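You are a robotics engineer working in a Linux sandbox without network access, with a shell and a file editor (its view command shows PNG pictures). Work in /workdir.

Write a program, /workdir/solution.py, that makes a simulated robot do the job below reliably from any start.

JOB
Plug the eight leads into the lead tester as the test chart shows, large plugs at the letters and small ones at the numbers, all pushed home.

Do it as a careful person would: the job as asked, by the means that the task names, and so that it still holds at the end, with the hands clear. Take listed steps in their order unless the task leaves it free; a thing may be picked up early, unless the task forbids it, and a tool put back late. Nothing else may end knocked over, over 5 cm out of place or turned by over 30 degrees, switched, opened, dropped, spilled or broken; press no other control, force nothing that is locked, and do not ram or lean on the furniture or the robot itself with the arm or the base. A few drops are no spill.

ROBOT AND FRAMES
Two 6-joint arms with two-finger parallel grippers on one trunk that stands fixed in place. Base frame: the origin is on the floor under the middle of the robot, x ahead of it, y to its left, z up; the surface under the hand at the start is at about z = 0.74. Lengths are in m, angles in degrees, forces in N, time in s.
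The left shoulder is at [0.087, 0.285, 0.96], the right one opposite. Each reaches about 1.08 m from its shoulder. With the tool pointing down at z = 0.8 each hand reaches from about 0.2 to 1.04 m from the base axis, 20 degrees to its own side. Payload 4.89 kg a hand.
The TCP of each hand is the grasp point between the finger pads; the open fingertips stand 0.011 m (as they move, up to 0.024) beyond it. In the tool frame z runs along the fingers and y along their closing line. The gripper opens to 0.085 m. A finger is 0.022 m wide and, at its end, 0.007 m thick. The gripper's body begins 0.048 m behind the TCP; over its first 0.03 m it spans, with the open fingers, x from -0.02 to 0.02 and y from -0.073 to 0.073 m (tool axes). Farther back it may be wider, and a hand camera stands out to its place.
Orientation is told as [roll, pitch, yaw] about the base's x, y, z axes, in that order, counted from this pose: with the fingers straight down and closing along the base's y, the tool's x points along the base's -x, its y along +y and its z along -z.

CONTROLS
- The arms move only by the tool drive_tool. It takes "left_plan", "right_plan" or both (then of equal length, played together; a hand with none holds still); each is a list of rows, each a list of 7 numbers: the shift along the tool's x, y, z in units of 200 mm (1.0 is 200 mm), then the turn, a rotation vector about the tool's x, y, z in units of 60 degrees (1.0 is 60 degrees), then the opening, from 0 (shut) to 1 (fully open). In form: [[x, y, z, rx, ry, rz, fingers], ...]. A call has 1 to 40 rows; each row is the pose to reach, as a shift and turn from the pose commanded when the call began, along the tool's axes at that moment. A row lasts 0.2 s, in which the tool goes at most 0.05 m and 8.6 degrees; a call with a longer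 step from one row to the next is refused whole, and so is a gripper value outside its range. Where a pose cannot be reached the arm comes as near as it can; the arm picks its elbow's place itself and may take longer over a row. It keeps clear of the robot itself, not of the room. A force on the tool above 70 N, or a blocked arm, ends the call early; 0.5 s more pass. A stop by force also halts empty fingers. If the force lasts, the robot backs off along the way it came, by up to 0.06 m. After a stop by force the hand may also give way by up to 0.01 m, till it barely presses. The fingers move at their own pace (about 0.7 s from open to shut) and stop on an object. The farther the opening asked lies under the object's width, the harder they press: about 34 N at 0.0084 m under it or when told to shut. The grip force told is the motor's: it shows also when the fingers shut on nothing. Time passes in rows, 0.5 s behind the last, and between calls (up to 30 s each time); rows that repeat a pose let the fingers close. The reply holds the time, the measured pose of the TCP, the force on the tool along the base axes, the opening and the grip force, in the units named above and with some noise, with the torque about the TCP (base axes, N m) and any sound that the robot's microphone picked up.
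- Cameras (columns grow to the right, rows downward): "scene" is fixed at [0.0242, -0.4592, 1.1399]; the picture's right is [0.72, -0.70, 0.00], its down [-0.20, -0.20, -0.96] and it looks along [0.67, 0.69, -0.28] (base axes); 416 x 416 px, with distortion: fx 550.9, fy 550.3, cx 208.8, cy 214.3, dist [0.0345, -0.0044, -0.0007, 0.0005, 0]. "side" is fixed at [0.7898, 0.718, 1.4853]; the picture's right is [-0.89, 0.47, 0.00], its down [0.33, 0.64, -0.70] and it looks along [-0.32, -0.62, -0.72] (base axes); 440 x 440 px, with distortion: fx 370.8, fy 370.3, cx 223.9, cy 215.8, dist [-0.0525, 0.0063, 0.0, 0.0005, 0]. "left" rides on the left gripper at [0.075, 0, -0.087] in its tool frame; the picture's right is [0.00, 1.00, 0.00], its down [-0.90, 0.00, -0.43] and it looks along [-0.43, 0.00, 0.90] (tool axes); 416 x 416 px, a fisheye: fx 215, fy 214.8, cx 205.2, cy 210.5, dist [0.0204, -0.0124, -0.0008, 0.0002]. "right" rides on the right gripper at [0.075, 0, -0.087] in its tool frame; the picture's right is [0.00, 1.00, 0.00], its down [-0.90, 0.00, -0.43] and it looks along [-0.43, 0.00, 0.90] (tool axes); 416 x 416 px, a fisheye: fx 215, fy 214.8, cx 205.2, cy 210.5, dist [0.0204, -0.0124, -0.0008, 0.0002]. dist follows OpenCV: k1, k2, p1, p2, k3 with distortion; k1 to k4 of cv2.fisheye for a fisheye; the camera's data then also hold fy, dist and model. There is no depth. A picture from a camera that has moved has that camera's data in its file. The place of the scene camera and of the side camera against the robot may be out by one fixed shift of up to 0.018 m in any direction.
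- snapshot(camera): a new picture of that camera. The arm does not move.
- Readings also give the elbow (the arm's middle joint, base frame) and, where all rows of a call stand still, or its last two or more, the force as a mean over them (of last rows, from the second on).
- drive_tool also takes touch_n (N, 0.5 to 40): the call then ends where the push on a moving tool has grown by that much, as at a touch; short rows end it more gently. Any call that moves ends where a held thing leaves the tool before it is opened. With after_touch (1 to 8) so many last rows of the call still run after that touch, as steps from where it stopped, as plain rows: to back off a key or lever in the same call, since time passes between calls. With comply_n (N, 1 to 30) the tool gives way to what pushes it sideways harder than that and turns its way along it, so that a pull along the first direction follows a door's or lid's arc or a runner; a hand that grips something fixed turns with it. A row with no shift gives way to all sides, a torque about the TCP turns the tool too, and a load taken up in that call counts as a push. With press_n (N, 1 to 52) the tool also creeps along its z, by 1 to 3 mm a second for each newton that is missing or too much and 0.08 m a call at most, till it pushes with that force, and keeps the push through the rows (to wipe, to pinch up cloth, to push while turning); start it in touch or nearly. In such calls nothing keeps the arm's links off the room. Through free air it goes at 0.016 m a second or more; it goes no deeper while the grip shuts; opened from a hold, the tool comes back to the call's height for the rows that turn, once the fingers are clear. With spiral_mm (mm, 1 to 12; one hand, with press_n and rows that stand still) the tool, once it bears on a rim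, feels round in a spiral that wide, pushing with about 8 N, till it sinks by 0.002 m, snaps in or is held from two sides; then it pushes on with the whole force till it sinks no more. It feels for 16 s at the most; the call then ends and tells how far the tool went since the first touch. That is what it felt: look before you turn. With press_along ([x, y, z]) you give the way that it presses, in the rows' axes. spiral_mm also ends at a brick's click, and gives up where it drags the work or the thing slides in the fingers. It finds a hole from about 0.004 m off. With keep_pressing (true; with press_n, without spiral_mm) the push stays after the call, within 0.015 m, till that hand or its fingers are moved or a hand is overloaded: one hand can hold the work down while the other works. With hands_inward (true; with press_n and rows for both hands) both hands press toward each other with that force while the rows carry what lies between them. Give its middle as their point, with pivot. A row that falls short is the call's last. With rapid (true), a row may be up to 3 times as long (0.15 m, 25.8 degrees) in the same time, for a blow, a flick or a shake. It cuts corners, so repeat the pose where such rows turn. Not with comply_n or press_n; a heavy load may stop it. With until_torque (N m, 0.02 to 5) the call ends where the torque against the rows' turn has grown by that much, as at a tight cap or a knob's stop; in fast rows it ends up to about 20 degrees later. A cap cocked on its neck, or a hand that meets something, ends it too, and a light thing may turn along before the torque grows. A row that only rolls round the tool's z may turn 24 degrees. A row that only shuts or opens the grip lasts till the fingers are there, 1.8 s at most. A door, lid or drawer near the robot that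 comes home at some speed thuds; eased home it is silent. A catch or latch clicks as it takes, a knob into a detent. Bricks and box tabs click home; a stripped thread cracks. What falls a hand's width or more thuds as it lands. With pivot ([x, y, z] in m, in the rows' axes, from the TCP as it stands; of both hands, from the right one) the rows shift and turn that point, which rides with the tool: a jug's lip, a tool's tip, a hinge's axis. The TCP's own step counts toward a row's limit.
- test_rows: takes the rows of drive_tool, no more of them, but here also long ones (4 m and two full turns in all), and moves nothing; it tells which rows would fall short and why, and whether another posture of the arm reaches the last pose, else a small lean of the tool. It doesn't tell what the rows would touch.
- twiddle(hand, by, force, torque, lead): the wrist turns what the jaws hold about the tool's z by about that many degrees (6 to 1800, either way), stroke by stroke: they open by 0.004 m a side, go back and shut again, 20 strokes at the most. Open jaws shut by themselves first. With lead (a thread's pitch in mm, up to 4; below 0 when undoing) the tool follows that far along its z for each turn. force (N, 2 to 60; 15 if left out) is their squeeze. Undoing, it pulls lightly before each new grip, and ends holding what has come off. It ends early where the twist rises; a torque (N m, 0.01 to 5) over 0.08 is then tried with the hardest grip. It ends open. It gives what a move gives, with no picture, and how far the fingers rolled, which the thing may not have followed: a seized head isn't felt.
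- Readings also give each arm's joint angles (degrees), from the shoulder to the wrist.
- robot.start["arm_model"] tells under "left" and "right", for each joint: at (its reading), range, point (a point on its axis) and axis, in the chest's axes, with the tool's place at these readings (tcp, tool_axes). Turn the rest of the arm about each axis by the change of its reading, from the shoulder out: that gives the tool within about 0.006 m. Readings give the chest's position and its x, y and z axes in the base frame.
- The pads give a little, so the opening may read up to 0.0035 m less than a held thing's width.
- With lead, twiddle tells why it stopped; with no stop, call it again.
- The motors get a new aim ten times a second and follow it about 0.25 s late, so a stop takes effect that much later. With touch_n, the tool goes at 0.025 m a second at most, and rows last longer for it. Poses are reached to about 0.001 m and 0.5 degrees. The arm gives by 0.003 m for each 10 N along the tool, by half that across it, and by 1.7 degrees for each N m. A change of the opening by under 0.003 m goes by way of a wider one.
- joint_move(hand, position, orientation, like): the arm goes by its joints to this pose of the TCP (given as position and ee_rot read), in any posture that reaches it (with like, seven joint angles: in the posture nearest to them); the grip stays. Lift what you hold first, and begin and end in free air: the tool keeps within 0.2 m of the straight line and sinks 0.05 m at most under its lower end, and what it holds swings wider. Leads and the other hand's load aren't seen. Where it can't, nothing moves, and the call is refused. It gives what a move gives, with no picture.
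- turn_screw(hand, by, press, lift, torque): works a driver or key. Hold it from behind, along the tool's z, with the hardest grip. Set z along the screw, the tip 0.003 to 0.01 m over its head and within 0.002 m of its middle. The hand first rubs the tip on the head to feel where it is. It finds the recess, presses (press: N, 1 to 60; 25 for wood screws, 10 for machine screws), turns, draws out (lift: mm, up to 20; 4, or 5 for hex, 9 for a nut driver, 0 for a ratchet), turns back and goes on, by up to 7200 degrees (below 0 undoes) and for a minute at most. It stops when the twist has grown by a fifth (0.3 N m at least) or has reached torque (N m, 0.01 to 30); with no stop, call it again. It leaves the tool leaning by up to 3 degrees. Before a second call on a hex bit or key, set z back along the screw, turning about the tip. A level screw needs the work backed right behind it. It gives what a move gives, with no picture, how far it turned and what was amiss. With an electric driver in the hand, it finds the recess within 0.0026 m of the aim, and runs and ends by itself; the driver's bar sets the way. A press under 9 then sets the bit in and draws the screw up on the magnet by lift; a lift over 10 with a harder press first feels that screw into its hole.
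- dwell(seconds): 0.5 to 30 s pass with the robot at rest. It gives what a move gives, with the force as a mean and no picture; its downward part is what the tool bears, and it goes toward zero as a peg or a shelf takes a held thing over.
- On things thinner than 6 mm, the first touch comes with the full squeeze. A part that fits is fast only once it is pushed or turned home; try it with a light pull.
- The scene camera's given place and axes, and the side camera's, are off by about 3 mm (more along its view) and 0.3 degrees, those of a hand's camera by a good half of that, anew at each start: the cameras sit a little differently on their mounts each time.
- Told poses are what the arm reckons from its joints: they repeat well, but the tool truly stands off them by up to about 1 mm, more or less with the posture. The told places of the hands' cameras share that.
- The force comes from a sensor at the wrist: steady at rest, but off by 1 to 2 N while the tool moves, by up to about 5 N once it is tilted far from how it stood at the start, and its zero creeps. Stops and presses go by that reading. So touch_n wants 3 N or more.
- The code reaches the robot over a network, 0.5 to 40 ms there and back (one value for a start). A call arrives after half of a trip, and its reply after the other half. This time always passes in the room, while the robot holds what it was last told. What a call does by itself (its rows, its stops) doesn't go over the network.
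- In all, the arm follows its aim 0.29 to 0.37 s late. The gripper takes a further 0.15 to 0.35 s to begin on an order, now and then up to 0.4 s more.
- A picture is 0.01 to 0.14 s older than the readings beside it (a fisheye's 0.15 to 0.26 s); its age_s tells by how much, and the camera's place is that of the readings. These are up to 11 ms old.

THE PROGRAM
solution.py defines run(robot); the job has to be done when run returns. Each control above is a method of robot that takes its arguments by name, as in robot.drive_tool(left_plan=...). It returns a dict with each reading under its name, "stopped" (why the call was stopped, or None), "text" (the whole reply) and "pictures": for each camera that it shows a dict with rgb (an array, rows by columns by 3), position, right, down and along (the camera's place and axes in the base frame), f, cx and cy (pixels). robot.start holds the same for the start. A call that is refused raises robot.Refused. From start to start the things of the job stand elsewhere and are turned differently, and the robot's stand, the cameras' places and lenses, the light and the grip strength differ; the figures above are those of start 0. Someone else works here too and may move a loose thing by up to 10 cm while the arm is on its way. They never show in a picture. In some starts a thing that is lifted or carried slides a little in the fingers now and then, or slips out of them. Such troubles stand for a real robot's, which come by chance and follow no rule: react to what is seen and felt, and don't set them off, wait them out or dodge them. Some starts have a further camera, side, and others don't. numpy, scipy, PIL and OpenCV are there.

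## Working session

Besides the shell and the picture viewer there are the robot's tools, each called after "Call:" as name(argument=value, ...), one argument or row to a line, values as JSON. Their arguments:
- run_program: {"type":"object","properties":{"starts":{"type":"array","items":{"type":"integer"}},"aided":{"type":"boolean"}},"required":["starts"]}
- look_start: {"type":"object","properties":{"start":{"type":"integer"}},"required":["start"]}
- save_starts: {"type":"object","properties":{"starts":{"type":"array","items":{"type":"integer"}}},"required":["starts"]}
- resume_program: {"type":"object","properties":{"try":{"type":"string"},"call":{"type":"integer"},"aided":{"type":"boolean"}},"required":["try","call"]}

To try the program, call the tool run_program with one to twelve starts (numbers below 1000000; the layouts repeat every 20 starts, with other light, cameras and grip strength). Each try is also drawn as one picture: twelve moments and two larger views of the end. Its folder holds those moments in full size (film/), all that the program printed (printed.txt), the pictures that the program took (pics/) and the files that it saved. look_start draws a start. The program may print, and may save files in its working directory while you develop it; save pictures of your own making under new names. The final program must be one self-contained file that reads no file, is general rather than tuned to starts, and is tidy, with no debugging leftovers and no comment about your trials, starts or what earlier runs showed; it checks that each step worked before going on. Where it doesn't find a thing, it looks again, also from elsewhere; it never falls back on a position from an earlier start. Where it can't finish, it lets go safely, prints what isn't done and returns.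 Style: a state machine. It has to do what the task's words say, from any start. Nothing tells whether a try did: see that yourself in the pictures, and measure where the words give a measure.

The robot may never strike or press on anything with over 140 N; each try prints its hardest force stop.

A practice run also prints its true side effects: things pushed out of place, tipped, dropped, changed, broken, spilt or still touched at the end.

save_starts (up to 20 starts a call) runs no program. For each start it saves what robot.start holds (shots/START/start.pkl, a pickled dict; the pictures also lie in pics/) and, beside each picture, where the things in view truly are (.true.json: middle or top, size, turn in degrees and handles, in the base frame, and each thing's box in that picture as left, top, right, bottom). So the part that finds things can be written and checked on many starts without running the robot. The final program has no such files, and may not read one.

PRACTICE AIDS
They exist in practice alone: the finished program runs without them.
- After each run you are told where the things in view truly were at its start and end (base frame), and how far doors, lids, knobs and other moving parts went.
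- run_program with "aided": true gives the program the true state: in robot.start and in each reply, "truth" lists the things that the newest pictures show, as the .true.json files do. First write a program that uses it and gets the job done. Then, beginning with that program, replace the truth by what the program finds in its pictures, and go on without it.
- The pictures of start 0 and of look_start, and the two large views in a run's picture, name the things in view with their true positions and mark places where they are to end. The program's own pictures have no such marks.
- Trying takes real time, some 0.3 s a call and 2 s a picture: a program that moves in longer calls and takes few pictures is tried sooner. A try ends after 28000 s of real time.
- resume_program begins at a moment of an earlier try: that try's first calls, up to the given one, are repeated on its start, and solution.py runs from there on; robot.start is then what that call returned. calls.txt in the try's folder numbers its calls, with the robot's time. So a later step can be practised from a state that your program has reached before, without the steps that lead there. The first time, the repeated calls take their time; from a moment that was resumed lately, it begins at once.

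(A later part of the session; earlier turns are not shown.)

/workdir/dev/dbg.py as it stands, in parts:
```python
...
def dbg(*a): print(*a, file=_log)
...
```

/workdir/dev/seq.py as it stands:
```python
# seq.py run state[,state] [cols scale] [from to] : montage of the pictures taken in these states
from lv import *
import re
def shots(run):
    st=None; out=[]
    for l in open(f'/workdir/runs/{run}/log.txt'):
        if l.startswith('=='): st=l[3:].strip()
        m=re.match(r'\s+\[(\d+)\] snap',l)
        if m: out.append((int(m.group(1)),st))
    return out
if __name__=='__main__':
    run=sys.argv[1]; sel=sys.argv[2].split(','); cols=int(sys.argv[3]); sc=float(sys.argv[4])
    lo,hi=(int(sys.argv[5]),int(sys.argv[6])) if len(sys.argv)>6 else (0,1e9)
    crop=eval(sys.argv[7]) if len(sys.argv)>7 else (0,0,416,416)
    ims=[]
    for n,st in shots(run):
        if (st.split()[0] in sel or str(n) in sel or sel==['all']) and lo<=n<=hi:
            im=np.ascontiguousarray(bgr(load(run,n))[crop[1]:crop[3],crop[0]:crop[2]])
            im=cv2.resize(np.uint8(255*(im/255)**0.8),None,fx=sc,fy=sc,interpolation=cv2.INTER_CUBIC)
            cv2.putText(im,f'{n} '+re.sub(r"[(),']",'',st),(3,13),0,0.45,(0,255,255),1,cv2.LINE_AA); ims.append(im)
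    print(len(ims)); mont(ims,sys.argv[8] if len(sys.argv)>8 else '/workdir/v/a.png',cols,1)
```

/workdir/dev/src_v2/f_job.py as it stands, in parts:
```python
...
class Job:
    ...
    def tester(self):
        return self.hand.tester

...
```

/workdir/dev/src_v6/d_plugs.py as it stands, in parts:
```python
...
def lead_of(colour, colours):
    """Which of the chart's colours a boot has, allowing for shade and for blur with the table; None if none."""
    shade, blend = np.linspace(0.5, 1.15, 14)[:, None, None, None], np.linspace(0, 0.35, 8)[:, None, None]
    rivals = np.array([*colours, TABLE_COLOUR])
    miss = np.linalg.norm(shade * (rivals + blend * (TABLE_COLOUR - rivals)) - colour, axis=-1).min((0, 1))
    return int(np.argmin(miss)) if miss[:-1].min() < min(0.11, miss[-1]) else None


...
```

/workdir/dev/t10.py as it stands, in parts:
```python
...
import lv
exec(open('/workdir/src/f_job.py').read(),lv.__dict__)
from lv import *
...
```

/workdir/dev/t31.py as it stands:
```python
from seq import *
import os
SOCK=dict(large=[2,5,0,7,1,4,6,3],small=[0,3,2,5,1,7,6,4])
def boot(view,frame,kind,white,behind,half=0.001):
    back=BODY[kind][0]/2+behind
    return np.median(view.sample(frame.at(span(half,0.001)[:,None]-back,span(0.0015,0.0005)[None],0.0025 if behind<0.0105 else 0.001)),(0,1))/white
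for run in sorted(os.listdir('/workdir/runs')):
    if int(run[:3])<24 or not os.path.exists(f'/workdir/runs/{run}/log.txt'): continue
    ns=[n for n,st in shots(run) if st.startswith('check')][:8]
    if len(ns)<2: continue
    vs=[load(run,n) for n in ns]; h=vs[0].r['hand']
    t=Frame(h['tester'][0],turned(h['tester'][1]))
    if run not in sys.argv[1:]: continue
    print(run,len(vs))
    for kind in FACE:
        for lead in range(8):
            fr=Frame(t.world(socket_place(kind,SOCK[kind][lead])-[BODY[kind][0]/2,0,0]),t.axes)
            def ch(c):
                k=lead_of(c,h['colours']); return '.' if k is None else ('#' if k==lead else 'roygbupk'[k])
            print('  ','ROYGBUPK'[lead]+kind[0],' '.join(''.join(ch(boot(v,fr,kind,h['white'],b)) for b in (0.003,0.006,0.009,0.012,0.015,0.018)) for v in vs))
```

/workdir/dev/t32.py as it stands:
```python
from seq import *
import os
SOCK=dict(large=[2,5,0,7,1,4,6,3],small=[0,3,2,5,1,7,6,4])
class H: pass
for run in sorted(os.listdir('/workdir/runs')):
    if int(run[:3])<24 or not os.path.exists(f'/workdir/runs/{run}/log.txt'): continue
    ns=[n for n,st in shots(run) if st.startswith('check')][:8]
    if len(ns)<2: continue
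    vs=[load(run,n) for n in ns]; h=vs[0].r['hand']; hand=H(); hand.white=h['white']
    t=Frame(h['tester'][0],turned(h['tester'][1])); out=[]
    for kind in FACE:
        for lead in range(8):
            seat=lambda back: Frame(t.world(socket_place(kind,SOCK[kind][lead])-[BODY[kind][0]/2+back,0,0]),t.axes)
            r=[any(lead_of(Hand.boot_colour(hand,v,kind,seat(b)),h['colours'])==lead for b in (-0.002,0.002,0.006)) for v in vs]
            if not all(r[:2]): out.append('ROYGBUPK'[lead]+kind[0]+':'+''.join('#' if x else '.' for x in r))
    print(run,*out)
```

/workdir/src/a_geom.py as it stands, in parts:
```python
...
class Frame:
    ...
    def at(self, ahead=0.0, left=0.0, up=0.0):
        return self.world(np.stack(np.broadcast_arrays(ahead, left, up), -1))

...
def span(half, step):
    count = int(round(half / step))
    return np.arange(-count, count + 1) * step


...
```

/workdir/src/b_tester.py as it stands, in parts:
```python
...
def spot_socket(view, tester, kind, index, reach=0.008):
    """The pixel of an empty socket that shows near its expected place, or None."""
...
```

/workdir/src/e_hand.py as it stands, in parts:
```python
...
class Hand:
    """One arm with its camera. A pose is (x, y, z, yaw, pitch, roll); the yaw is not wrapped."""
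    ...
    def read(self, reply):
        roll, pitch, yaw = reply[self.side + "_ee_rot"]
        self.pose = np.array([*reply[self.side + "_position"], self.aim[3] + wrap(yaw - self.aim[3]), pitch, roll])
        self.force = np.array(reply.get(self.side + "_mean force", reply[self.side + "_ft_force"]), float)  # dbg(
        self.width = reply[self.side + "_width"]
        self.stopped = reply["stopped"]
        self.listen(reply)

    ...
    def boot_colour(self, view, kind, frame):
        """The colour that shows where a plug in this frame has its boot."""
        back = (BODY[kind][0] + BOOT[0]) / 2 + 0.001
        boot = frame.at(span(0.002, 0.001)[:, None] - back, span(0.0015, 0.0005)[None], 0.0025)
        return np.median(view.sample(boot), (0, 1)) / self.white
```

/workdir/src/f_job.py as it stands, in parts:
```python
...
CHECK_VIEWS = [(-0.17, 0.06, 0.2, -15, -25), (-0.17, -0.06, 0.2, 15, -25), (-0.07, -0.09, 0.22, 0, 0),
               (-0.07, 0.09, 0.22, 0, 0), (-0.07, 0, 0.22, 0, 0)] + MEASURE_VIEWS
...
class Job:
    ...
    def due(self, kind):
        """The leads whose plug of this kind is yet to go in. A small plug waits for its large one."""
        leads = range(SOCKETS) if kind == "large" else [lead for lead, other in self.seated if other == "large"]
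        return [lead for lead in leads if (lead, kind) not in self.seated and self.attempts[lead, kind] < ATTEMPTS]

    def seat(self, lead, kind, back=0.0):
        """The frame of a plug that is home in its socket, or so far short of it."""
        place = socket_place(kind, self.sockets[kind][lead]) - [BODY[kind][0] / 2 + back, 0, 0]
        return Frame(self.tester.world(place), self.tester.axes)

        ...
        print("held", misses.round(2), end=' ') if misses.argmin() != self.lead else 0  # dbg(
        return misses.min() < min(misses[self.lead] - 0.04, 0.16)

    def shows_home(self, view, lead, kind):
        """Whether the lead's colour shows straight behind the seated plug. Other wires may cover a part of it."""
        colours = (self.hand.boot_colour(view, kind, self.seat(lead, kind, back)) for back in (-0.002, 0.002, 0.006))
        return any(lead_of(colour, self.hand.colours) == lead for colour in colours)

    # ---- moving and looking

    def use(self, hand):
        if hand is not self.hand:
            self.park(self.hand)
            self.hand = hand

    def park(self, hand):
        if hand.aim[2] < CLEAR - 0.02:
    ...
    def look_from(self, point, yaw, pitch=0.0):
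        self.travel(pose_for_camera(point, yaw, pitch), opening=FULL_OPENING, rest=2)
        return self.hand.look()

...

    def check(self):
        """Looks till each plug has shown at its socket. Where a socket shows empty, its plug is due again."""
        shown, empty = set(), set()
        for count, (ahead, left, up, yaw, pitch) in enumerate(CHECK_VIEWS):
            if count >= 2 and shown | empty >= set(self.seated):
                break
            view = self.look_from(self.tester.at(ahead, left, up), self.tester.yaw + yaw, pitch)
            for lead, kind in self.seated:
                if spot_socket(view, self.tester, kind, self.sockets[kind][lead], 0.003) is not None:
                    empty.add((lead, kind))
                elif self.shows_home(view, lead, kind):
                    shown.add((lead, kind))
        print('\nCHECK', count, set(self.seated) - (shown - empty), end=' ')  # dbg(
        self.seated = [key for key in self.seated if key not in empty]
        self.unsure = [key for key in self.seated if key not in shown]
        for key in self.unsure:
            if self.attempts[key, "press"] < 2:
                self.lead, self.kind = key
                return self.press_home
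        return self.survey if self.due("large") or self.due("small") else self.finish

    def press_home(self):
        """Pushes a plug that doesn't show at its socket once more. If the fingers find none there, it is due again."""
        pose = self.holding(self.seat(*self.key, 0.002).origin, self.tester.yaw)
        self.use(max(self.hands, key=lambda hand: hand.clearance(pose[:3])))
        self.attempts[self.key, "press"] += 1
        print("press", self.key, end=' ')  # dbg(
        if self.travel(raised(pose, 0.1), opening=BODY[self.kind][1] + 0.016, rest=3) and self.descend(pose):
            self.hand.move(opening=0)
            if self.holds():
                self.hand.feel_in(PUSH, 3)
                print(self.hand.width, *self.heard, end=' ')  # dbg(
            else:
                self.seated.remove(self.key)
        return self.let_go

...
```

Call:
run_program(
  starts=[140,142,144,146,147,151],
)

```text
start 140: the program ran to its end; ended at 936 s after 437 calls; force stops 0; side effects: none; picture: runs/031_start140/film.png
truly, at the start (base frame, m): red test lead middle [0.59, 0.415, 0.743]; red lead large plug middle [0.692, 0.405, 0.747], turned -114.0 degrees; red lead small plug middle [0.635, 0.398, 0.746], turned -114.0 degrees; orange test lead middle [0.514, -0.019, 0.743]; orange lead large plug middle [0.61, -0.041, 0.747], turned -128.0 degrees; orange lead small plug middle [0.553, -0.035, 0.746], turned -128.0 degrees; yellow test lead middle [0.425, 0.184, 0.743]; yellow lead large plug middle [0.525, 0.208, 0.747], turned -83.0 degrees; yellow lead small plug middle [0.48, 0.172, 0.746], turned -83.0 degrees; green test lead middle [0.435, 0.012, 0.743]; green lead large plug middle [0.534, 0.038, 0.747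], turned -82.0 degrees; green lead small plug middle [0.49, 0.001, 0.746], turned -82.0 degrees; blue test lead middle [0.492, 0.466, 0.743]; blue lead large plug middle [0.594, 0.456, 0.747], turned -102.0 degrees; blue lead small plug middle [0.54, 0.437, 0.746], turned -102.0 degrees; purple test lead middle [0.426, 0.102, 0.743]
truly, at the end (base frame, m): red test lead middle [0.657, 0.28, 0.788]; red lead large plug middle [0.667, 0.246, 0.761], turned -113.0 degrees; red lead small plug middle [0.728, 0.303, 0.808], turned -113.0 degrees; orange test lead middle [0.598, 0.178, 0.799]; orange lead large plug middle [0.622, 0.142, 0.761], turned -115.0 degrees; orange lead small plug middle [0.684, 0.198, 0.807], turned -113.0 degrees; yellow test lead middle [0.652, 0.287, 0.78]; yellow lead large plug middle [0.697, 0.317, 0.761], turned -113.0 degrees; yellow lead small plug middle [0.699, 0.233, 0.807], turned -113.0 degrees; green test lead middle [0.574, 0.143, 0.782]; green lead large plug middle [0.592, 0.072, 0.761], turned -115.0 degrees; green lead small plug middle [0.653, 0.127, 0.807], turned -111.0 degrees; blue test lead middle [0.651, 0.283, 0.777]; blue lead large plug middle [0.682, 0.282, 0.761], turned -115.0 degrees; blue lead small plug middle [0.712, 0.268, 0.805], turned -114.0 degrees; purple test lead middle [0.56, 0.131, 0.784]
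16 
Kl l -153 89 7 | 37 -2 -1 0.98 w 0.02  lane -8 0.2 c0.0 -> -231 23 [ 0.9 0.1 0.4 snap ] 
Rl l -52 213 8 | -1 0 -4 0.96 w 0.02  lane -24 0.185 c0.3 -> -211 106 [ 1.6 -0.3 0.4 snap ] 
Bl l -163 221 8 | 12 1 -3 0.96 w 0.02  held [0.62 0.61 0.59 0.38 0.24 0.19 0.3  0.26] lane -40 0.2 c0.1 -> -205 198 held [0.62 0.61 0.6  0.41 0.24 0.16 0.29 0.21] [ 2.7 0.8 2.6 ] [ 4.6 0.4 3.5 snap ] 
Yl l -128 -34 6 | 31 -1 -2 0.97 w 0.02  lane -16 0.17 c1.0 -> -201 154 [ 1.9 0.3 1.0 snap ] 
Ul l -95 -109 8 | 32 0 -2 0.97 w 0.02  lane 8 0.155 c0.0 -> -181 -60 [ 1.4 0.2 0.3 snap ] 
Ol l 50 -230 8 | -14 0 -3 0.97 w 0.02  lane 16 0.2 c0.1 -> -218 -129 [ 0.0 0.4 0.2 snap ] 
Gl l -52 -187 8 | 32 -1 -1 0.97 w 0.02  lane 24 0.155 c0.2 -> -166 -210 [ 1.8 0.2 0.9 snap ] 
Pl l 130 -233 8 | 42 0 -1 0.98 w 0.02  lane 64 0.2 c1.1 -> -115 -276 [ 1.4 0.1 0.4 snap ] 
Ps l -102 -222 6 | -53 -2 0 0.99 w 0.0151  [ 1.2 0.5 0.9 snap ] 
Gs l -152 -210 5 | -71 -2 0 0.99 w 0.0148  [ 1.9 -0.5 0.8 snap ] 
Os l -205 -134 6 | -144 1 0 0.99 w 0.0151  [ 0.3 0.2 1.0 snap ] 
Us l -173 -62 6 | -92 -3 1 0.99 w 0.0151  [ 1.8 -0.2 0.4 snap ] 
Ys l -190 180 7 | 218 1 1 0.97 w 0.0151  [ -1.0 -0.2 1.2 snap ] 
Bs l -199 209 6 | 185 0 3 0.98 w 0.0151  [ -0.4 -0.1 0.7 snap ] 
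Rs l -221 99 6 | 190 0 1 0.99 w 0.0148  [ -0.7 -0.4 1.5 snap ] 
Ks l -228 31 6 | -136 -2 -2 0.99 w 0.0148  [ 1.1 0.2 0.7 snap ] 
CHECK 7 {(0, 'large')} press (0, 'large') 
CHECK 2 set() 
All plugs are home.

start 142: the program ran to its end; ended at 874 s after 404 calls; force stops 0; side effects: none; picture: runs/031_start142/film.png
truly, at the start (base frame, m): red test lead middle [0.519, 0.209, 0.743]; red lead large plug middle [0.617, 0.238, 0.747], turned -80.0 degrees; red lead small plug middle [0.574, 0.2, 0.746], turned -80.0 degrees; orange test lead middle [0.522, -0.261, 0.744]; orange lead large plug middle [0.588, -0.247, 0.747], turned -52.0 degrees; orange lead small plug middle [0.567, -0.301, 0.746], turned -52.0 degrees; yellow test lead middle [0.432, 0.059, 0.743]; yellow lead large plug middle [0.533, 0.041, 0.747], turned -107.0 degrees; yellow lead small plug middle [0.477, 0.026, 0.746], turned -107.0 degrees; green test lead middle [0.431, -0.116, 0.743]; green lead large plug middle [0.531, -0.138, 0.747], turned -109.0 degrees; green lead small plug middle [0.475, -0.151, 0.746], turned -109.0 degrees; blue test lead middle [0.423, 0.316, 0.743]; blue lead large plug middle [0.524, 0.298, 0.747], turned -107.0 degrees; blue lead small plug middle [0.468, 0.283, 0.746], turned -107.0 degrees; purple test lead middle [0.407, -0.03, 0.743]
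truly, at the end (base frame, m): red test lead middle [0.53, 0.067, 0.781]; red lead large plug middle [0.577, 0.009, 0.761], turned -87.0 degrees; red lead small plug middle [0.605, 0.087, 0.807], turned -85.0 degrees; orange test lead middle [0.548, -0.045, 0.775]; orange lead large plug middle [0.587, -0.105, 0.761], turned -86.0 degrees; orange lead small plug middle [0.615, -0.027, 0.807], turned -83.0 degrees; yellow test lead middle [0.522, 0.025, 0.788]; yellow lead large plug middle [0.571, 0.084, 0.761], turned -84.0 degrees; yellow lead small plug middle [0.612, 0.011, 0.807], turned -84.0 degrees; green test lead middle [0.538, -0.131, 0.781]; green lead large plug middle [0.593, -0.18, 0.761], turned -87.0 degrees; green lead small plug middle [0.622, -0.102, 0.808], turned -85.0 degrees; blue test lead middle [0.542, 0.032, 0.778]; blue lead large plug middle [0.574, 0.047, 0.761], turned -86.0 degrees; blue lead small plug middle [0.609, 0.049, 0.807], turned -84.0 degrees; purple test lead middle [0.539, -0.143, 0.779]
16 
Gl r -68 -85 6 | -23 -1 -3 0.96 w 0.0199  lane -8 0.2 c1.3 -> -231 -129 [ 3.8 1.2 0.9 snap ] 
Ul r -86 4 7 | -22 -1 -3 0.96 w 0.0199  lane 0 0.17 c0.2 -> -200 -41 [ 3.6 0.8 1.0 snap ] 
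Kl r -27 206 7 | 7 -1 -1 0.97 w 0.0199  lane -8 0.2 c1.8 -> -231 23 [ 2.1 0.8 0.3 snap ] 
Yl r -53 93 7 | -21 -1 -2 0.96 w 0.0199  lane -16 0.185 c0.2 -> -215 158 [ 2.1 0.8 0.8 snap ] 
Rl l 46 282 9 | 6 0 -5 0.96 w 0.0199  lane -16 0.2 c1.1 -> -230 86 [ 0.4 -0.2 0.7 snap ] 
Pl l -140 -197 10 | -8 0 -7 0.94 w 0.0199  lane 32 0.17 c0.1 -> -168 -196 [ 1.8 -0.3 0.9 snap ] 
Ol r -21 -198 8 | 34 0 -1 0.98 w 0.0199  lane 24 0.2 c2.5 -> -207 -152 [ 3.3 1.0 0.6 snap ] 
Bl l -43 350 8 | -21 0 -3 0.97 w 0.0199  lane -64 0.2 c1.0 -> -155 257 [ 1.7 -0.5 0.9 snap ] 
Bs l -150 263 7 | 154 -1 0 0.99 w 0.0147  [ 1.9 -0.3 0.6 snap ] 
Os l -179 -73 12 | -66 -12 -4 0.95 w 0.0151  [ 2.6 -1.0 3.0 snap ] 
Ps l -162 -192 8 | -77 -2 -8 0.96 w 0.0147  [ 2.4 -0.6 0.8 snap ] 
Rs l -224 92 6 | -145 0 0 0.99 w 0.0147  [ 2.4 0.1 0.6 snap ] 
Ys l -206 155 7 | -130 0 0 0.99 w 0.0151  [ 2.4 -0.0 0.6 snap ] 
Ks l -230 32 7 | -139 -4 1 0.98 w 0.0147  [ 2.3 -0.0 -1.4 snap ] 
Us l -198 -41 8 | -111 -3 -4 0.98 w 0.0147  [ 2.7 -0.5 1.0 snap ] 
Gs l -234 -121 9 | -142 -2 4 0.98 w 0.0147  [ 3.2 -0.2 0.5 snap ] 
CHECK 2 set() 
All plugs are home.

start 144: the program ran to its end; ended at 849 s after 404 calls; force stops 0; side effects: none; picture: runs/031_start144/film.png
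truly, at the start (base frame, m): red test lead middle [0.386, 0.349, 0.743]; red lead large plug middle [0.488, 0.364, 0.747], turned -88.0 degrees; red lead small plug middle [0.44, 0.332, 0.746], turned -88.0 degrees; orange test lead middle [0.431, -0.015, 0.743]; orange lead large plug middle [0.533, -0.028, 0.747], turned -108.0 degrees; orange lead small plug middle [0.477, -0.041, 0.746], turned -108.0 degrees; yellow test lead middle [0.363, 0.22, 0.743]; yellow lead large plug middle [0.459, 0.185, 0.747], turned -116.0 degrees; yellow lead small plug middle [0.402, 0.18, 0.746], turned -116.0 degrees; green test lead middle [0.361, 0.036, 0.743]; green lead large plug middle [0.463, 0.038, 0.747], turned -95.0 degrees; green lead small plug middle [0.412, 0.013, 0.746], turned -95.0 degrees; blue test lead middle [0.446, 0.439, 0.743]; blue lead large plug middle [0.548, 0.446, 0.747], turned -92.0 degrees; blue lead small plug middle [0.498, 0.418, 0.746], turned -92.0 degrees; purple test lead middle [0.403, 0.135, 0.743]
truly, at the end (base frame, m): red test lead middle [0.513, 0.296, 0.782]; red lead large plug middle [0.552, 0.232, 0.761], turned -96.0 degrees; red lead small plug middle [0.593, 0.304, 0.807], turned -94.0 degrees; orange test lead middle [0.509, 0.184, 0.786]; orange lead large plug middle [0.544, 0.118, 0.761], turned -96.0 degrees; orange lead small plug middle [0.584, 0.191, 0.807], turned -95.0 degrees; yellow test lead middle [0.503, 0.254, 0.797]; yellow lead large plug middle [0.558, 0.307, 0.761], turned -93.0 degrees; yellow lead small plug middle [0.587, 0.228, 0.808], turned -93.0 degrees; green test lead middle [0.502, 0.108, 0.778]; green lead large plug middle [0.539, 0.042, 0.761], turned -95.0 degrees; green lead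 small plug middle [0.579, 0.115, 0.807], turned -94.0 degrees; blue test lead middle [0.523, 0.268, 0.776]; blue lead large plug middle [0.555, 0.27, 0.761], turned -95.0 degrees; blue lead small plug middle [0.59, 0.267, 0.808], turned -94.0 degrees; purple test lead middle [0.49, 0.086, 0.784]
16 
Kl l -74 78 7 | -6 -2 -1 0.97 w 0.0199  lane -32 0.155 c1.9 -> -178 74 [ 1.6 0.2 1.1 snap ] 
Rl l -87 184 8 | 7 -1 -1 0.98 w 0.0199  lane -40 0.185 c0.4 -> -194 150 [ 0.4 -0.1 1.0 snap ] 
Bl l -33 270 8 | 2 0 -2 0.97 w 0.0199  lane -56 0.2 c0.6 -> -174 239 [ 0.8 0.2 0.8 snap ] 
Yl l -102 4 7 | -21 0 -1 0.98 w 0.0199  lane -40 0.155 c1.9 -> -171 207 [ 0.9 -0.1 1.1 snap ] 
Ul l -54 -69 8 | -17 -1 -1 0.98 w 0.0199  lane 8 0.155 c0.0 -> -181 -60 [ 1.0 0.2 0.8 snap ] 
Ol l -13 -203 8 | -14 0 -2 0.98 w 0.0199  lane 8 0.2 c0.6 -> -225 -104 [ 0.1 -0.1 0.3 snap ] 
Gl l -88 -142 7 | -1 -2 -1 0.98 w 0.0199  lane 16 0.155 c0.5 -> -174 -192 [ 0.5 -0.3 1.2 snap ] 
Pl l 68 -257 8 | -25 -1 -2 0.97 w 0.0199  lane 16 0.2 c1.2 -> -218 -167 [ 1.7 -0.1 0.5 snap ] 
Ps l -217 -165 5 | -142 -2 -1 0.99 w 0.0151 0.0147 [ 2.1 -0.1 0.9 snap ] 
Gs l -164 -191 6 | -82 -1 0 0.99 w 0.0151  [ 1.8 0.0 0.4 snap ] 
Os l -224 -95 5 | -130 -1 -2 0.99 w 0.0147  [ 2.5 -0.5 0.8 snap ] 
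Us l -185 -64 5 | -103 -2 -1 0.99 w 0.0151 0.0147 [ 2.1 -0.4 0.4 snap ] 
Ys l -172 208 7 | -159 1 1 0.99 w 0.0151  [ 2.5 -0.5 0.9 snap ] 
Bs l -164 250 6 | 165 1 2 0.98 w 0.0147  [ 1.8 -0.4 0.7 snap ] 
Rs l -191 153 6 | -165 0 0 0.99 w 0.0151  [ 1.3 -0.4 1.0 snap ] 
Ks l -191 67 5 | -136 -3 -2 0.99 w 0.0151  [ 2.9 0.2 0.7 snap ] 
CHECK 2 set() 
All plugs are home.

start 146: the program ran to its end; ended at 898 s after 417 calls; force stops 0; side effects: none; picture: runs/031_start146/film.png
truly, at the start (base frame, m): red test lead middle [0.479, 0.325, 0.743]; red lead large plug middle [0.58, 0.342, 0.747], turned -87.0 degrees; red lead small plug middle [0.532, 0.309, 0.746], turned -87.0 degrees; orange test lead middle [0.576, -0.106, 0.748]; orange lead large plug middle [0.669, -0.149, 0.747], turned -123.0 degrees; orange lead small plug middle [0.612, -0.148, 0.746], turned -123.0 degrees; yellow test lead middle [0.494, 0.205, 0.743]; yellow lead large plug middle [0.594, 0.185, 0.747], turned -107.0 degrees; yellow lead small plug middle [0.539, 0.171, 0.746], turned -107.0 degrees; green test lead middle [0.512, 0.016, 0.743]; green lead large plug middle [0.612, 0.035, 0.747], turned -86.0 degrees; green lead small plug middle [0.566, 0.002, 0.746], turned -86.0 degrees; blue test lead middle [0.44, 0.419, 0.743]; blue lead large plug middle [0.541, 0.406, 0.747], turned -104.0 degrees; blue lead small plug middle [0.486, 0.389, 0.746], turned -104.0 degrees; purple test lead middle [0.449, 0.063, 0.743]
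truly, at the end (base frame, m): red test lead middle [0.616, 0.27, 0.784]; red lead large plug middle [0.655, 0.206, 0.761], turned -94.0 degrees; red lead small plug middle [0.693, 0.28, 0.808], turned -91.0 degrees; orange test lead middle [0.615, 0.156, 0.788]; orange lead large plug middle [0.65, 0.092, 0.761], turned -94.0 degrees; orange lead small plug middle [0.688, 0.166, 0.807], turned -91.0 degrees; yellow test lead middle [0.602, 0.228, 0.786]; yellow lead large plug middle [0.657, 0.281, 0.761], turned -92.0 degrees; yellow lead small plug middle [0.69, 0.204, 0.807], turned -92.0 degrees; green test lead middle [0.608, 0.08, 0.779]; green lead large plug middle [0.648, 0.016, 0.761], turned -93.0 degrees; green lead small plug middle [0.686, 0.091, 0.807], turned -92.0 degrees; blue test lead middle [0.625, 0.232, 0.781]; blue lead large plug middle [0.656, 0.244, 0.761], turned -94.0 degrees; blue lead small plug middle [0.691, 0.242, 0.808], turned -91.0 degrees; purple test lead middle [0.599, 0.055, 0.789]
16 
Yl l -73 34 8 | -15 0 -2 0.96 w 0.0202  lane 24 0.2 c11.1 -> -207 38 [ 2.3 0.3 1.0 snap ] 
Ul l -117 -58 8 | 14 0 -1 0.97 w 0.0202  lane 8 0.155 c0.1 -> -181 -60 [ 1.1 0.6 0.6 snap ] 
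Gl l -49 -115 8 | 7 0 -1 0.97 w 0.0202  lane 8 0.17 c0.8 -> -196 -176 [ 0.5 -0.3 1.0 snap ] 
Kl l -73 117 7 | -3 -3 -1 0.97 w 0.0202  lane 8 0.2 c0.9 -> -225 -28 [ 1.9 0.2 0.8 snap ] 
Rl l -93 191 8 | 6 0 -1 0.97 w 0.0202  lane -32 0.2 c0.2 -> -216 136 [ 1.4 0.3 0.6 snap ] 
Bl l -134 253 8 | -11 0 -1 0.97 w 0.0202  lane -48 0.2 c0.4 -> -191 219 [ 1.7 0.7 0.9 snap ] 
Pl l -15 -222 7 | -5 0 -1 0.98 w 0.0202  lane 0 0.2 c0.5 -> -230 -117 [ 0.4 0.4 0.1 snap ] 
Ol r 13 -297 9 | -28 -1 -3 0.95 w 0.0202  lane 64 0.2 c1.6 -> -115 -238 [ 0.2 0.4 0.7 snap ] 
Os r -102 -179 6 | -48 0 -3 0.96 w 0.0151  [ 0.9 -0.1 0.1 snap ] 
Ps r -230 -110 7 | -129 -2 1 0.99 w 0.0151  [ 1.2 0.3 1.0 snap ] 
Bs l -185 232 5 | 172 0 0 0.98 w 0.0151  [ -0.1 -0.3 1.1 snap ] 
Rs l -212 146 6 | -168 1 -1 0.99 w 0.0148  [ 0.7 0.2 0.7 snap ] 
Ks l -207 -2 6 | -115 -2 -1 0.99 w 0.0148  [ 0.9 0.0 0.8 snap ] 
Gs l -182 -181 6 | -93 -1 1 0.99 w 0.0148  [ 0.6 -0.1 0.5 snap ] 
Us l -178 -65 5 | -98 -2 1 0.99 w 0.0151  [ 0.9 0.1 0.8 snap ] 
Ys l -197 48 6 | -103 0 2 0.99 w 0.0151  [ 0.3 -0.4 0.1 snap ] 
CHECK 2 set() 
All plugs are home.

start 147: the program ran to its end; ended at 879 s after 403 calls; force stops 0; side effects: none; picture: runs/031_start147/film.png
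truly, at the start (base frame, m): red test lead middle [0.508, 0.378, 0.743]; red lead large plug middle [0.605, 0.41, 0.747], turned -78.0 degrees; red lead small plug middle [0.563, 0.371, 0.746], turned -78.0 degrees; orange test lead middle [0.431, -0.069, 0.743]; orange lead large plug middle [0.53, -0.091, 0.747], turned -109.0 degrees; orange lead small plug middle [0.474, -0.103, 0.746], turned -109.0 degrees; yellow test lead middle [0.463, 0.21, 0.744]; yellow lead large plug middle [0.558, 0.17, 0.747], turned -120.0 degrees; yellow lead small plug middle [0.5, 0.169, 0.746], turned -117.0 degrees; green test lead middle [0.509, -0.011, 0.743]; green lead large plug middle [0.582, 0.06, 0.747], turned -52.0 degrees; green lead small plug middle [0.562, 0.006, 0.746], turned -52.0 degrees; blue test lead middle [0.322, 0.36, 0.743]; blue lead large plug middle [0.424, 0.37, 0.747], turned -91.0 degrees; blue lead small plug middle [0.375, 0.341, 0.746], turned -91.0 degrees; purple test lead middle [0.447, 0.095, 0.743]
truly, at the end (base frame, m): red test lead middle [0.58, 0.227, 0.781]; red lead large plug middle [0.62, 0.163, 0.761], turned -91.0 degrees; red lead small plug middle [0.653, 0.239, 0.808], turned -89.0 degrees; orange test lead middle [0.581, 0.112, 0.785]; orange lead large plug middle [0.622, 0.049, 0.761], turned -91.0 degrees; orange lead small plug middle [0.655, 0.125, 0.807], turned -89.0 degrees; yellow test lead middle [0.566, 0.183, 0.789]; yellow lead large plug middle [0.618, 0.239, 0.761], turned -90.0 degrees; yellow lead small plug middle [0.655, 0.163, 0.808], turned -89.0 degrees; green test lead middle [0.57, 0.021, 0.787]; green lead large plug middle [0.623, -0.027, 0.761], turned -91.0 degrees; green lead small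 plug middle [0.657, 0.049, 0.808], turned -89.0 degrees; blue test lead middle [0.587, 0.188, 0.779]; blue lead large plug middle [0.619, 0.201, 0.761], turned -90.0 degrees; blue lead small plug middle [0.654, 0.201, 0.807], turned -87.0 degrees; purple test lead middle [0.57, 0.014, 0.787]
16 
Gl l -52 -45 7 | 37 0 0 0.98 w 0.02  lane -8 0.155 c1.8 -> -187 -136 [ 2.1 -0.5 1.3 snap ] 
Ul l -87 10 8 | 4 0 -1 0.97 w 0.02  lane 8 0.2 c0.6 -> -225 -66 [ 0.3 -1.0 0.7 snap ] 
Yl l -75 66 8 | -31 0 -1 0.97 w 0.02  lane 24 0.2 c4.7 -> -207 38 [ 0.9 -0.5 1.2 snap ] 
Kl l -107 136 7 | 71 -2 -1 0.97 w 0.02  lane -8 0.2 c0.3 -> -231 23 [ 0.4 -0.4 1.0 snap ] 
Rl l -25 305 7 | 11 -1 0 0.97 w 0.02  lane -40 0.2 c0.5 -> -205 160 [ -0.2 -0.3 0.8 snap ] 
Ol l -106 -195 7 | -20 1 -3 0.96 w 0.02  lane 48 0.2 c1.3 -> -158 -211 [ 0.8 -0.2 1.6 snap ] 
Bl l -206 267 7 | -2 0 -1 0.97 w 0.02  lane -56 0.2 c0.8 -> -174 239 [ 0.5 -0.6 1.0 snap ] 
Pl l -187 -271 8 | -5 -1 -3 0.95 w 0.02  lane 40 0.2 c0.9 -> -177 -231 [ 1.0 -0.3 0.5 snap ] 
Ps l -166 -212 6 | -84 -2 -2 0.98 w 0.0147  [ 1.8 -0.2 0.4 snap ] 
Bs l -158 255 6 | 157 1 0 0.99 w 0.0152  [ 2.4 -0.9 1.1 snap ] 
Os l -133 -183 6 | -68 0 -2 0.98 w 0.0152  [ 1.3 -0.3 0.5 snap ] 
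Rs l -199 171 6 | -177 3 -1 0.99 w 0.0152  [ 1.2 -0.8 0.5 snap ] 
Ks l -191 74 6 | 84 -2 -2 0.99 w 0.0152  [ 1.7 0.2 0.0 snap ] 
Ys l -154 101 6 | -88 0 0 0.99 w 0.0152 0.0147 [ 1.3 -0.2 1.0 snap ] 
Us l -219 -60 5 | -118 -2 -1 0.99 w 0.0147  [ 2.5 -0.8 0.7 snap ] 
Gs l -200 -157 6 | -110 -2 0 0.99 w 0.0152  [ 3.0 -0.1 0.9 snap ] 
CHECK 2 set() 
All plugs are home.

start 151: the program ran to its end; ended at 878 s after 407 calls; force stops 0; side effects: none; picture: runs/031_start151/film.png
truly, at the start (base frame, m): red test lead middle [0.52, 0.424, 0.743]; red lead large plug middle [0.623, 0.424, 0.747], turned -96.0 degrees; red lead small plug middle [0.571, 0.4, 0.746], turned -96.0 degrees; orange test lead middle [0.408, -0.103, 0.743]; orange lead large plug middle [0.51, -0.093, 0.747], turned -91.0 degrees; orange lead small plug middle [0.461, -0.122, 0.746], turned -91.0 degrees; yellow test lead middle [0.362, 0.135, 0.743]; yellow lead large plug middle [0.464, 0.133, 0.747], turned -97.0 degrees; yellow lead small plug middle [0.412, 0.11, 0.746], turned -97.0 degrees; green test lead middle [0.456, 0.021, 0.743]; green lead large plug middle [0.557, 0.035, 0.747], turned -90.0 degrees; green lead small plug middle [0.509, 0.005, 0.746], turned -90.0 degrees; blue test lead middle [0.42, 0.299, 0.744]; blue lead large plug middle [0.513, 0.345, 0.747], turned -68.0 degrees; blue lead small plug middle [0.475, 0.297, 0.746], turned -70.0 degrees; purple test lead middle [0.386, 0.065, 0.743]
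truly, at the end (base frame, m): red test lead middle [0.557, 0.219, 0.777]; red lead large plug middle [0.598, 0.16, 0.761], turned -86.0 degrees; red lead small plug middle [0.626, 0.237, 0.807], turned -84.0 degrees; orange test lead middle [0.563, 0.107, 0.785]; orange lead large plug middle [0.607, 0.047, 0.761], turned -87.0 degrees; orange lead small plug middle [0.636, 0.124, 0.807], turned -85.0 degrees; yellow test lead middle [0.565, 0.21, 0.779]; yellow lead large plug middle [0.591, 0.236, 0.761], turned -87.0 degrees; yellow lead small plug middle [0.633, 0.162, 0.808], turned -85.0 degrees; green test lead middle [0.568, 0.03, 0.776]; green lead large plug middle [0.613, -0.029, 0.761], turned -88.0 degrees; green lead small plug middle [0.642, 0.049, 0.807], turned -86.0 degrees; blue test lead middle [0.541, 0.184, 0.79]; blue lead large plug middle [0.594, 0.198, 0.761], turned -87.0 degrees; blue lead small plug middle [0.629, 0.2, 0.808], turned -85.0 degrees; purple test lead middle [0.558, 0.007, 0.786]
16 
Kl l -59 137 8 | -22 -2 -2 0.97 w 0.02  lane -32 0.2 c0.6 -> -216 98 [ 1.5 0.3 0.3 snap ] 
Bl l -81 248 8 | 18 0 -2 0.97 w 0.02  lane -40 0.2 c0.2 -> -205 198 [ 1.1 0.2 0.5 snap ] 
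Yl l -148 41 8 | -12 0 -2 0.99 w 0.02  lane -64 0.17 c0.6 -> -142 268 [ 1.2 0.3 1.0 snap ] 
Ul l -129 -20 8 | -6 -1 -1 0.98 w 0.02  lane -8 0.2 c1.5 -> -231 -15 [ 1.2 0.3 1.4 snap ] 
Gl l -63 -64 8 | -4 0 -4 0.97 w 0.02  lane -8 0.2 c0.9 -> -231 -129 [ 0.7 -0.0 1.2 snap ] 
Ol l -121 -187 8 | -5 1 -4 0.96 w 0.02  lane 32 0.17 c0.4 -> -168 -158 [ 1.3 0.5 1.3 snap ] 
Rl l 34 318 8 | -11 0 -3 0.97 w 0.02  lane -48 0.17 c1.3 -> -171 159 [ 1.2 0.4 0.9 snap ] 
Pl l -93 -307 9 | -20 0 -5 0.96 w 0.02  lane 40 0.2 c0.2 -> -177 -231 [ 1.1 0.2 1.1 snap ] 
Ps l -174 -207 7 | -87 -1 -4 0.97 w 0.0148  [ 2.6 -0.1 1.0 snap ] 
Rs l -191 158 7 | -166 0 0 0.99 w 0.0151  [ 3.9 -0.1 0.9 snap ] 
Os l -162 -142 8 | -78 2 -4 0.98 w 0.0148  [ 2.4 -0.3 0.8 snap ] 
Gs l -229 -121 7 | -138 -1 0 0.99 w 0.0148  [ 3.1 -0.1 -0.1 snap ] 
Us l -228 -5 6 | -137 -2 -1 0.99 w 0.0151  [ 2.6 0.2 1.2 snap ] 
Ys l -143 273 7 | 169 1 1 0.99 w 0.0151  [ 2.9 0.3 0.2 snap ] 
Bs l -198 210 7 | -178 -1 2 0.99 w 0.0151  [ 2.5 -0.3 0.1 snap ] 
Ks l -211 109 7 | -166 -3 -1 0.99 w 0.0148  [ 2.9 -0.2 0.7 snap ] 
CHECK 2 set() 
All plugs are home.
```

```bash
cd /workdir; grep -A8 "^== press_home" runs/031_start140/log.txt | cut -c1-250; cd dev; python seq.py 031_start140 check 4 1.6 0 9999 "(60,110,330,320)"; python t31.py 031_start140
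```

```text
== press_home (0, 'large')
  [422] t=911.9 (2s) l n=8  p=[0.6578, 0.2501, 0.8833] r=[-0.2, -0.1, -23.3] F=[-0.37, 0.29, -0.7] w=0.0368  
  [423] t=913.2 (3s) l n=3  p=[0.659, 0.2502, 0.8178] r=[-0.2, -0.2, -23.3] F=[-0.2, -0.1, 0.1] w=0.0368  
  [424] t=915.3 (9s) l n=8 {'touch_n': 4} p=[0.6594, 0.25, 0.7945] r=[-0.1, -0.1, -23.3] F=[0.6, 0.0, 0.9] w=0.0368  stopped in row 8 (left hand): the force on the tool changed by as much as was asked; the commanded pose now lies on the row's line, a
== let_go (0, 'large')
  [425] t=916.6 (4s) l n=1  p=[0.6593, 0.25, 0.7948] r=[-0.1, -0.1, -23.3] F=[-0.24, -0.27, 0.12] w=0.0447  
  [426] t=918.3 (5s) l n=5  p=[0.6588, 0.2498, 0.9003] r=[0.2, 0.1, -23.3] F=[0.3, 0.2, -0.8] w=0.0447  
== choose (0, 'large')
== measure_tester (0, 'large')
10
031_start140 8
   Rl ukyo## yyyo.# #bb..y ubky## ..yyo# pboy## bkoyyo kkoo##
   Ol ###### ####yg ggyy## ...##. ###### .##### ..yy## #kkkk.
   Yl ###### #.kbk. ###### ###### ###### ###### kkkkkk ##.bbb
   Gl #####. ###### #pp### #..... ...#.. kkkkkk #####. #####.
   Bl ###uuu ##.kk# #.#### ##..## #k.urr ..#### ###### #####k
   Ul ###### ###kkk ppp##k ###### ###### ###### ###### #####p
   Pl #####k ###### ###### ###### ###### k##### ###### ######
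   Kl ###### ###### ###### ###### ###### ###### ###### ######
   Rs ###### ###### ###### ###### ###### ###### ###### ######
   Os ###### ###### ###### ###### ###### ###### ###### ######
   Ys ###### ###### ###### ###### ###### ####oo ###### ######
   Gs #####y ###### ###### ###### ###### ###### ###### ######
   Bs upru## ###### ###rr# #####r ###pru ###rr# u.u### ######
   Us ####p# ###### ###### ###### ###### ####kp ###### ######
   Ps ###### ###### ###### ###### ###### ###### ###### ######
   Ks ###### ###### ###### ###### ###### ###### ###### ######
```

View /workdir/v/a.png

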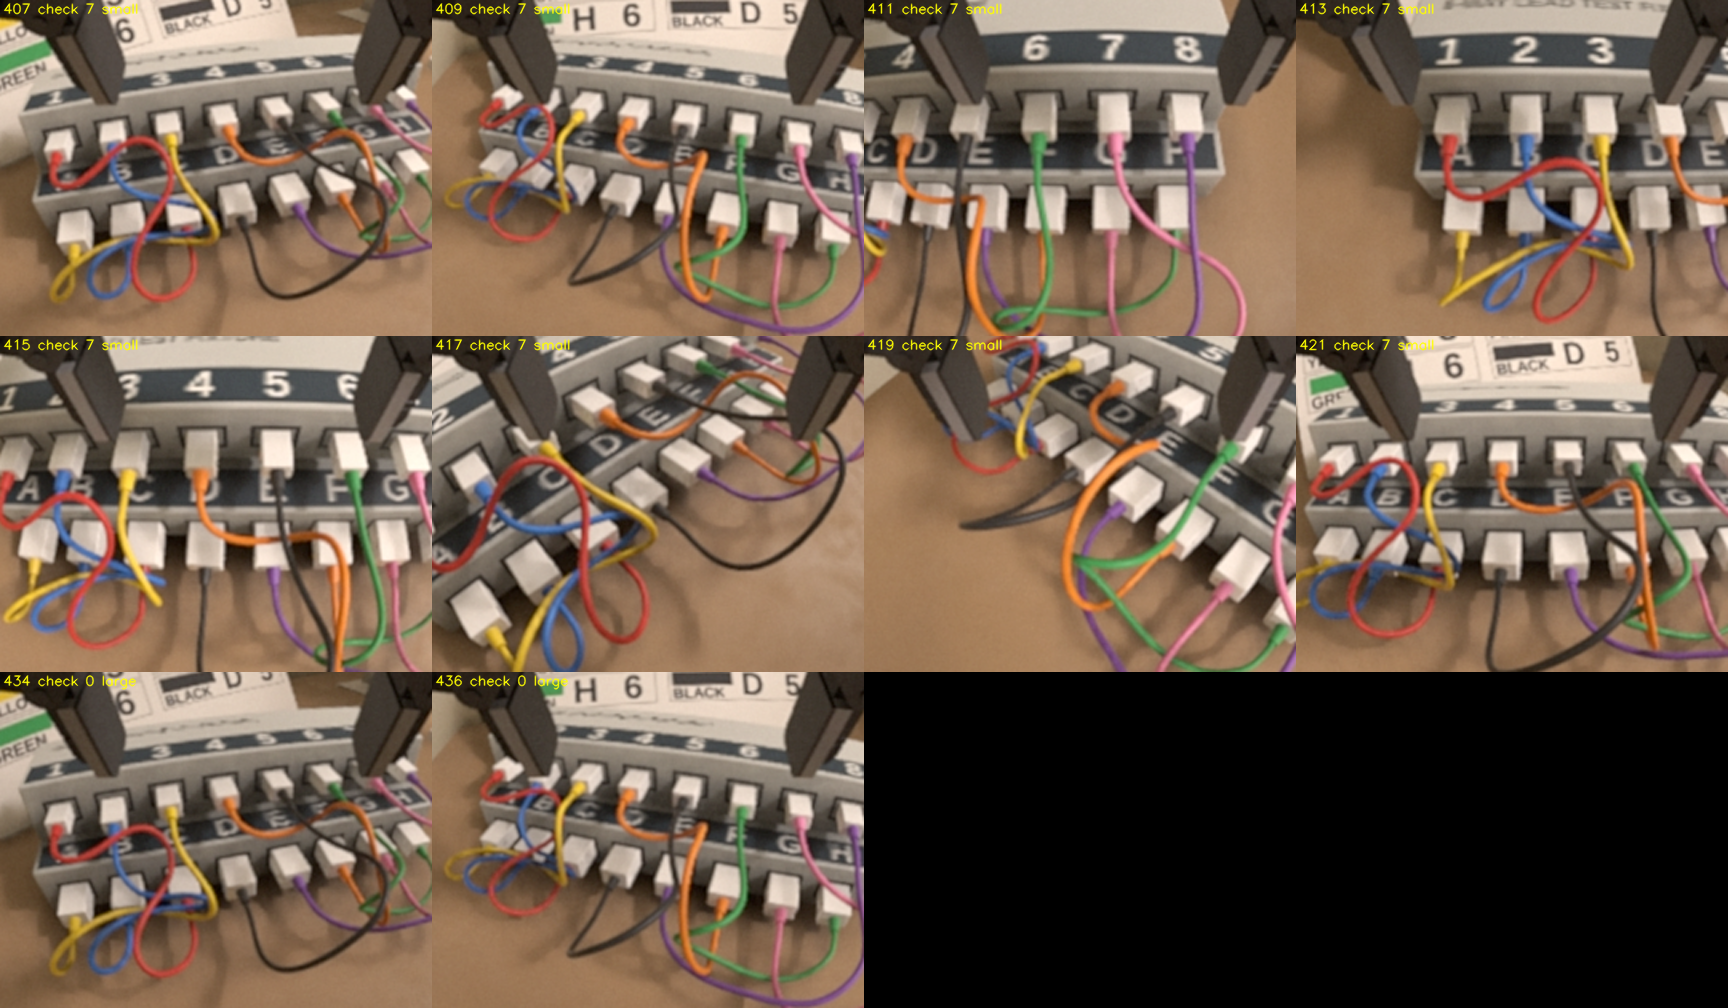

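```bash
cd /workdir; python - <<'EOF'
p='src/f_job.py'; s=open(p).read()
old=s[s.index("    def shows_home("):s.index("    # ---- moving and looking")]
new='''    def leads_behind(self, view, lead, kind):
        """The leads that show straight behind a seated plug: its own, and those whose wires pass over there."""
        frames = (self.seat(lead, kind, 0.006 + back) for back in span(0.008, 0.004))
        return {lead_of(self.hand.boot_colour(view, kind, frame), self.hand.colours) for frame in frames} - {None}

'''
s=s.replace(old,new)
old=s[s.index("    def check(self):"):s.index("    def press_home(")]
new='''    def check(self):
        """Looks till each plug has shown at its socket. Where a socket shows empty, its plug is due again."""
        shown, empty, askew = set(), set(), set()
        for count, (ahead, left, up, yaw, pitch) in enumerate(CHECK_VIEWS):
            if count >= 2 and shown | empty >= set(self.seated):
                break
            view = self.look_from(self.tester.at(ahead, left, up), self.tester.yaw + yaw, pitch)
            for lead, kind in self.seated:
                leads = self.leads_behind(view, lead, kind)
                if spot_socket(view, self.tester, kind, self.sockets[kind][lead], 0.003) is not None:
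                    empty.add((lead, kind))
                elif lead in leads:
                    shown.add((lead, kind))
                elif not leads:
                    askew.add((lead, kind))
        print('\\nCHECK', count, set(self.seated) - (shown - empty), end=' ')  # dbg(
        self.seated = [key for key in self.seated if key not in empty]
        self.unsure = [key for key in self.seated if key not in shown]
        for key in self.unsure:
            if key in askew and self.attempts[key, "press"] < 2:
                self.lead, self.kind = key
                return self.press_home
        return self.survey if self.due("large") or self.due("small") else self.finish

'''
s=s.replace(old,new)
s=s.replace('''"""Pushes a plug that doesn't show at its socket once more. If the fingers find none there, it is due again."""''','''"""Pushes a plug that stands askew home once more. If the fingers find none there, it is due again."""''')
open(p,'w').write(s)
EOF
cd dev; python - <<'EOF'
s=open('t32.py').read()
s=s.replace("r=[any(lead_of(Hand.boot_colour(hand,v,kind,seat(b)),h['colours'])==lead for b in (-0.002,0.002,0.006)) for v in vs]","L=[{lead_of(Hand.boot_colour(hand,v,kind,seat(b+0.006)),h['colours']) for b in span(0.008,0.004)}-{None} for v in vs]; r=[lead in l for l in L]")
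s=s.replace("''.join('#' if x else '.' for x in r)","''.join('#' if lead in l else 'c' if l else '.' for l in L)")
open('t32.py','w').write(s)
EOF
python t32.py
```

```text
024_start78
024_start79 Pl:c#
024_start92 Pl:#c Us:.c Ps:cc
024_start94
024_start95
024_start97
025_start92 Rl:.# Ol:c. Gl:.c Pl:.. Os:.# Us:..
026_start92 Gl:..c..ccc Us:.##..c#.
027_start92 Gl:..c..ccc Gs:c####c#c Us:.c#...c.
028_start92 Gl:..c..ccc Gs:c####c#c Us:.c#...c.
029_start101
029_start105
029_start108 Ol:#c Yl:#c
029_start112
029_start119
029_start132
030_start103 Rl:c# Kl:c#
030_start109 Ol:c####### Bl:#c####c#
030_start110
030_start113 Ol:#c
030_start116 Rl:cc# Bl:cc# Kl:c##
030_start121
031_start140
031_start142 Kl:c#
031_start144
031_start146
031_start147
031_start151 Rl:c# Ol:#c
```

```bash
cd /workdir; grep -l "pop" runs/*/log.txt runs/*/printed.txt 2>/dev/null; grep -n -B6 -A6 "pop" runs/02[5-6]*/log.txt | cut -c1-330 | head -60; cat dev/dbg.py
```

```text
runs/011_start3/log.txt
runs/012_start8/log.txt
runs/025_start92/log.txt
runs/007_start0/printed.txt
runs/025_start92/log.txt-599-  [278] t=1027.0 (8s) l n=8 {'touch_n': 4} p=[0.4438, -0.0078, 0.7695] r=[-0.4, -0.1, -48.5] F=[-0.8, 0.3, 0.8] w=0.022  
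runs/025_start92/log.txt-600-  [279] t=1028.3 (5s) l n=1  p=[0.4438, -0.0078, 0.7696] r=[-0.3, -0.1, -48.5] F=[-0.57, 0.24, 1.4] w=0.0148  
runs/025_start92/log.txt-601-  [280] t=1029.5 (5s) l n=1  p=[0.4439, -0.0078, 0.7696] r=[-0.3, -0.2, -48.5] F=[-0.49, 0.52, 2.96] w=0.0148  
runs/025_start92/log.txt-602-== lift (6, 'small')
runs/025_start92/log.txt-603-  [281] t=1034.4 (23s) l n=16 {'touch_n': 6} p=[0.4659, -0.003, 0.8587] r=[-0.3, -0.1, -48.5] F=[1.2, -1.0, -2.8] w=0.0148  stopped in row 12 (left hand): the force on the tool changed by as much as was asked; the commanded pose now lies on the row's line, as far along as the tool got
runs/025_start92/log.txt-604-== put_back (6, 'small')
runs/025_start92/log.txt:605:  [282] t=1035.6 (8s) l n=3  p=[0.4544, -0.0043, 0.8817] r=[0.0, 0.1, -48.5] F=[0.8, 0.2, -1.2] w=0.0148 pop 
runs/025_start92/log.txt-606-  [283] t=1037.1 (8s) l n=4  p=[0.4427, -0.0072, 0.8057] r=[0.1, 0.1, -48.5] F=[-0.2, 0.0, 0.3] w=0.0148  
runs/025_start92/log.txt-607-  [284] t=1039.3 (10s) l n=8 {'touch_n': 4} p=[0.4426, -0.0069, 0.7703] r=[0.0, 0.2, -48.5] F=[0.2, -0.2, 0.2] w=0.0148  
runs/025_start92/log.txt-608-== let_go (6, 'small')
runs/025_start92/log.txt-609-  [285] t=1041.2 (7s) l n=1  p=[0.4425, -0.007, 0.7703] r=[0.1, 0.2, -48.5] F=[-0.33, 0.25, 0.44] w=0.0232  
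runs/025_start92/log.txt-610-  [286] t=1043.0 (6s) l n=6  p=[0.4418, -0.007, 0.9015] r=[0.1, 0.1, -48.5] F=[-0.3, 0.0, -0.3] w=0.0232  
runs/025_start92/log.txt-611-== choose (6, 'small')


import pickle as _pk, time as _tm
_log = open('log.txt', 'w', buffering=1)
def dbg(*a): print(*a, file=_log)
class Logged:
    def __init__(self, robot):
        self._r = robot; self.start = robot.start; self.Refused = robot.Refused; self.n = 0; self.last = {}
    def __getattr__(self, name):
        def call(**kw):
            t0 = _tm.time()
            r = getattr(self._r, name)(**kw)
            self.n += 1
            if name == 'snapshot':
                d = dict(r); d['last'] = self.last; d['hand'] = DEBUG.get('state', lambda: None)()
                _pk.dump(d, open(f'v_{self.n:04d}.pkl', 'wb'))
                dbg(f'  [{self.n}] snap {kw["camera"]}')
            elif 't' in r:
                self.last = {k: v for k, v in r.items() if k not in ('pictures', 'truth', 'text')}
                s = 'left' if 'left_plan' in kw or kw.get('hand') == 'left' or name == 'dwell' else 'right'
                o = {k: v for k, v in kw.items() if not k.endswith('plan')}
                dbg(f"  [{self.n}] t={r['t']} ({_tm.time()-t0:.0f}s) {s[0]} n={len(kw.get(s+'_plan', []))} {o or ''} p={r[s+'_position']} r={r[s+'_ee_rot']} F={r.get(s+'_mean force', r[s+'_ft_force'])} w={r[s+'_width']} {r.get('heard', '')} {r['stopped'] or ''}")
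            return r
        return call
DEBUG = {}
```

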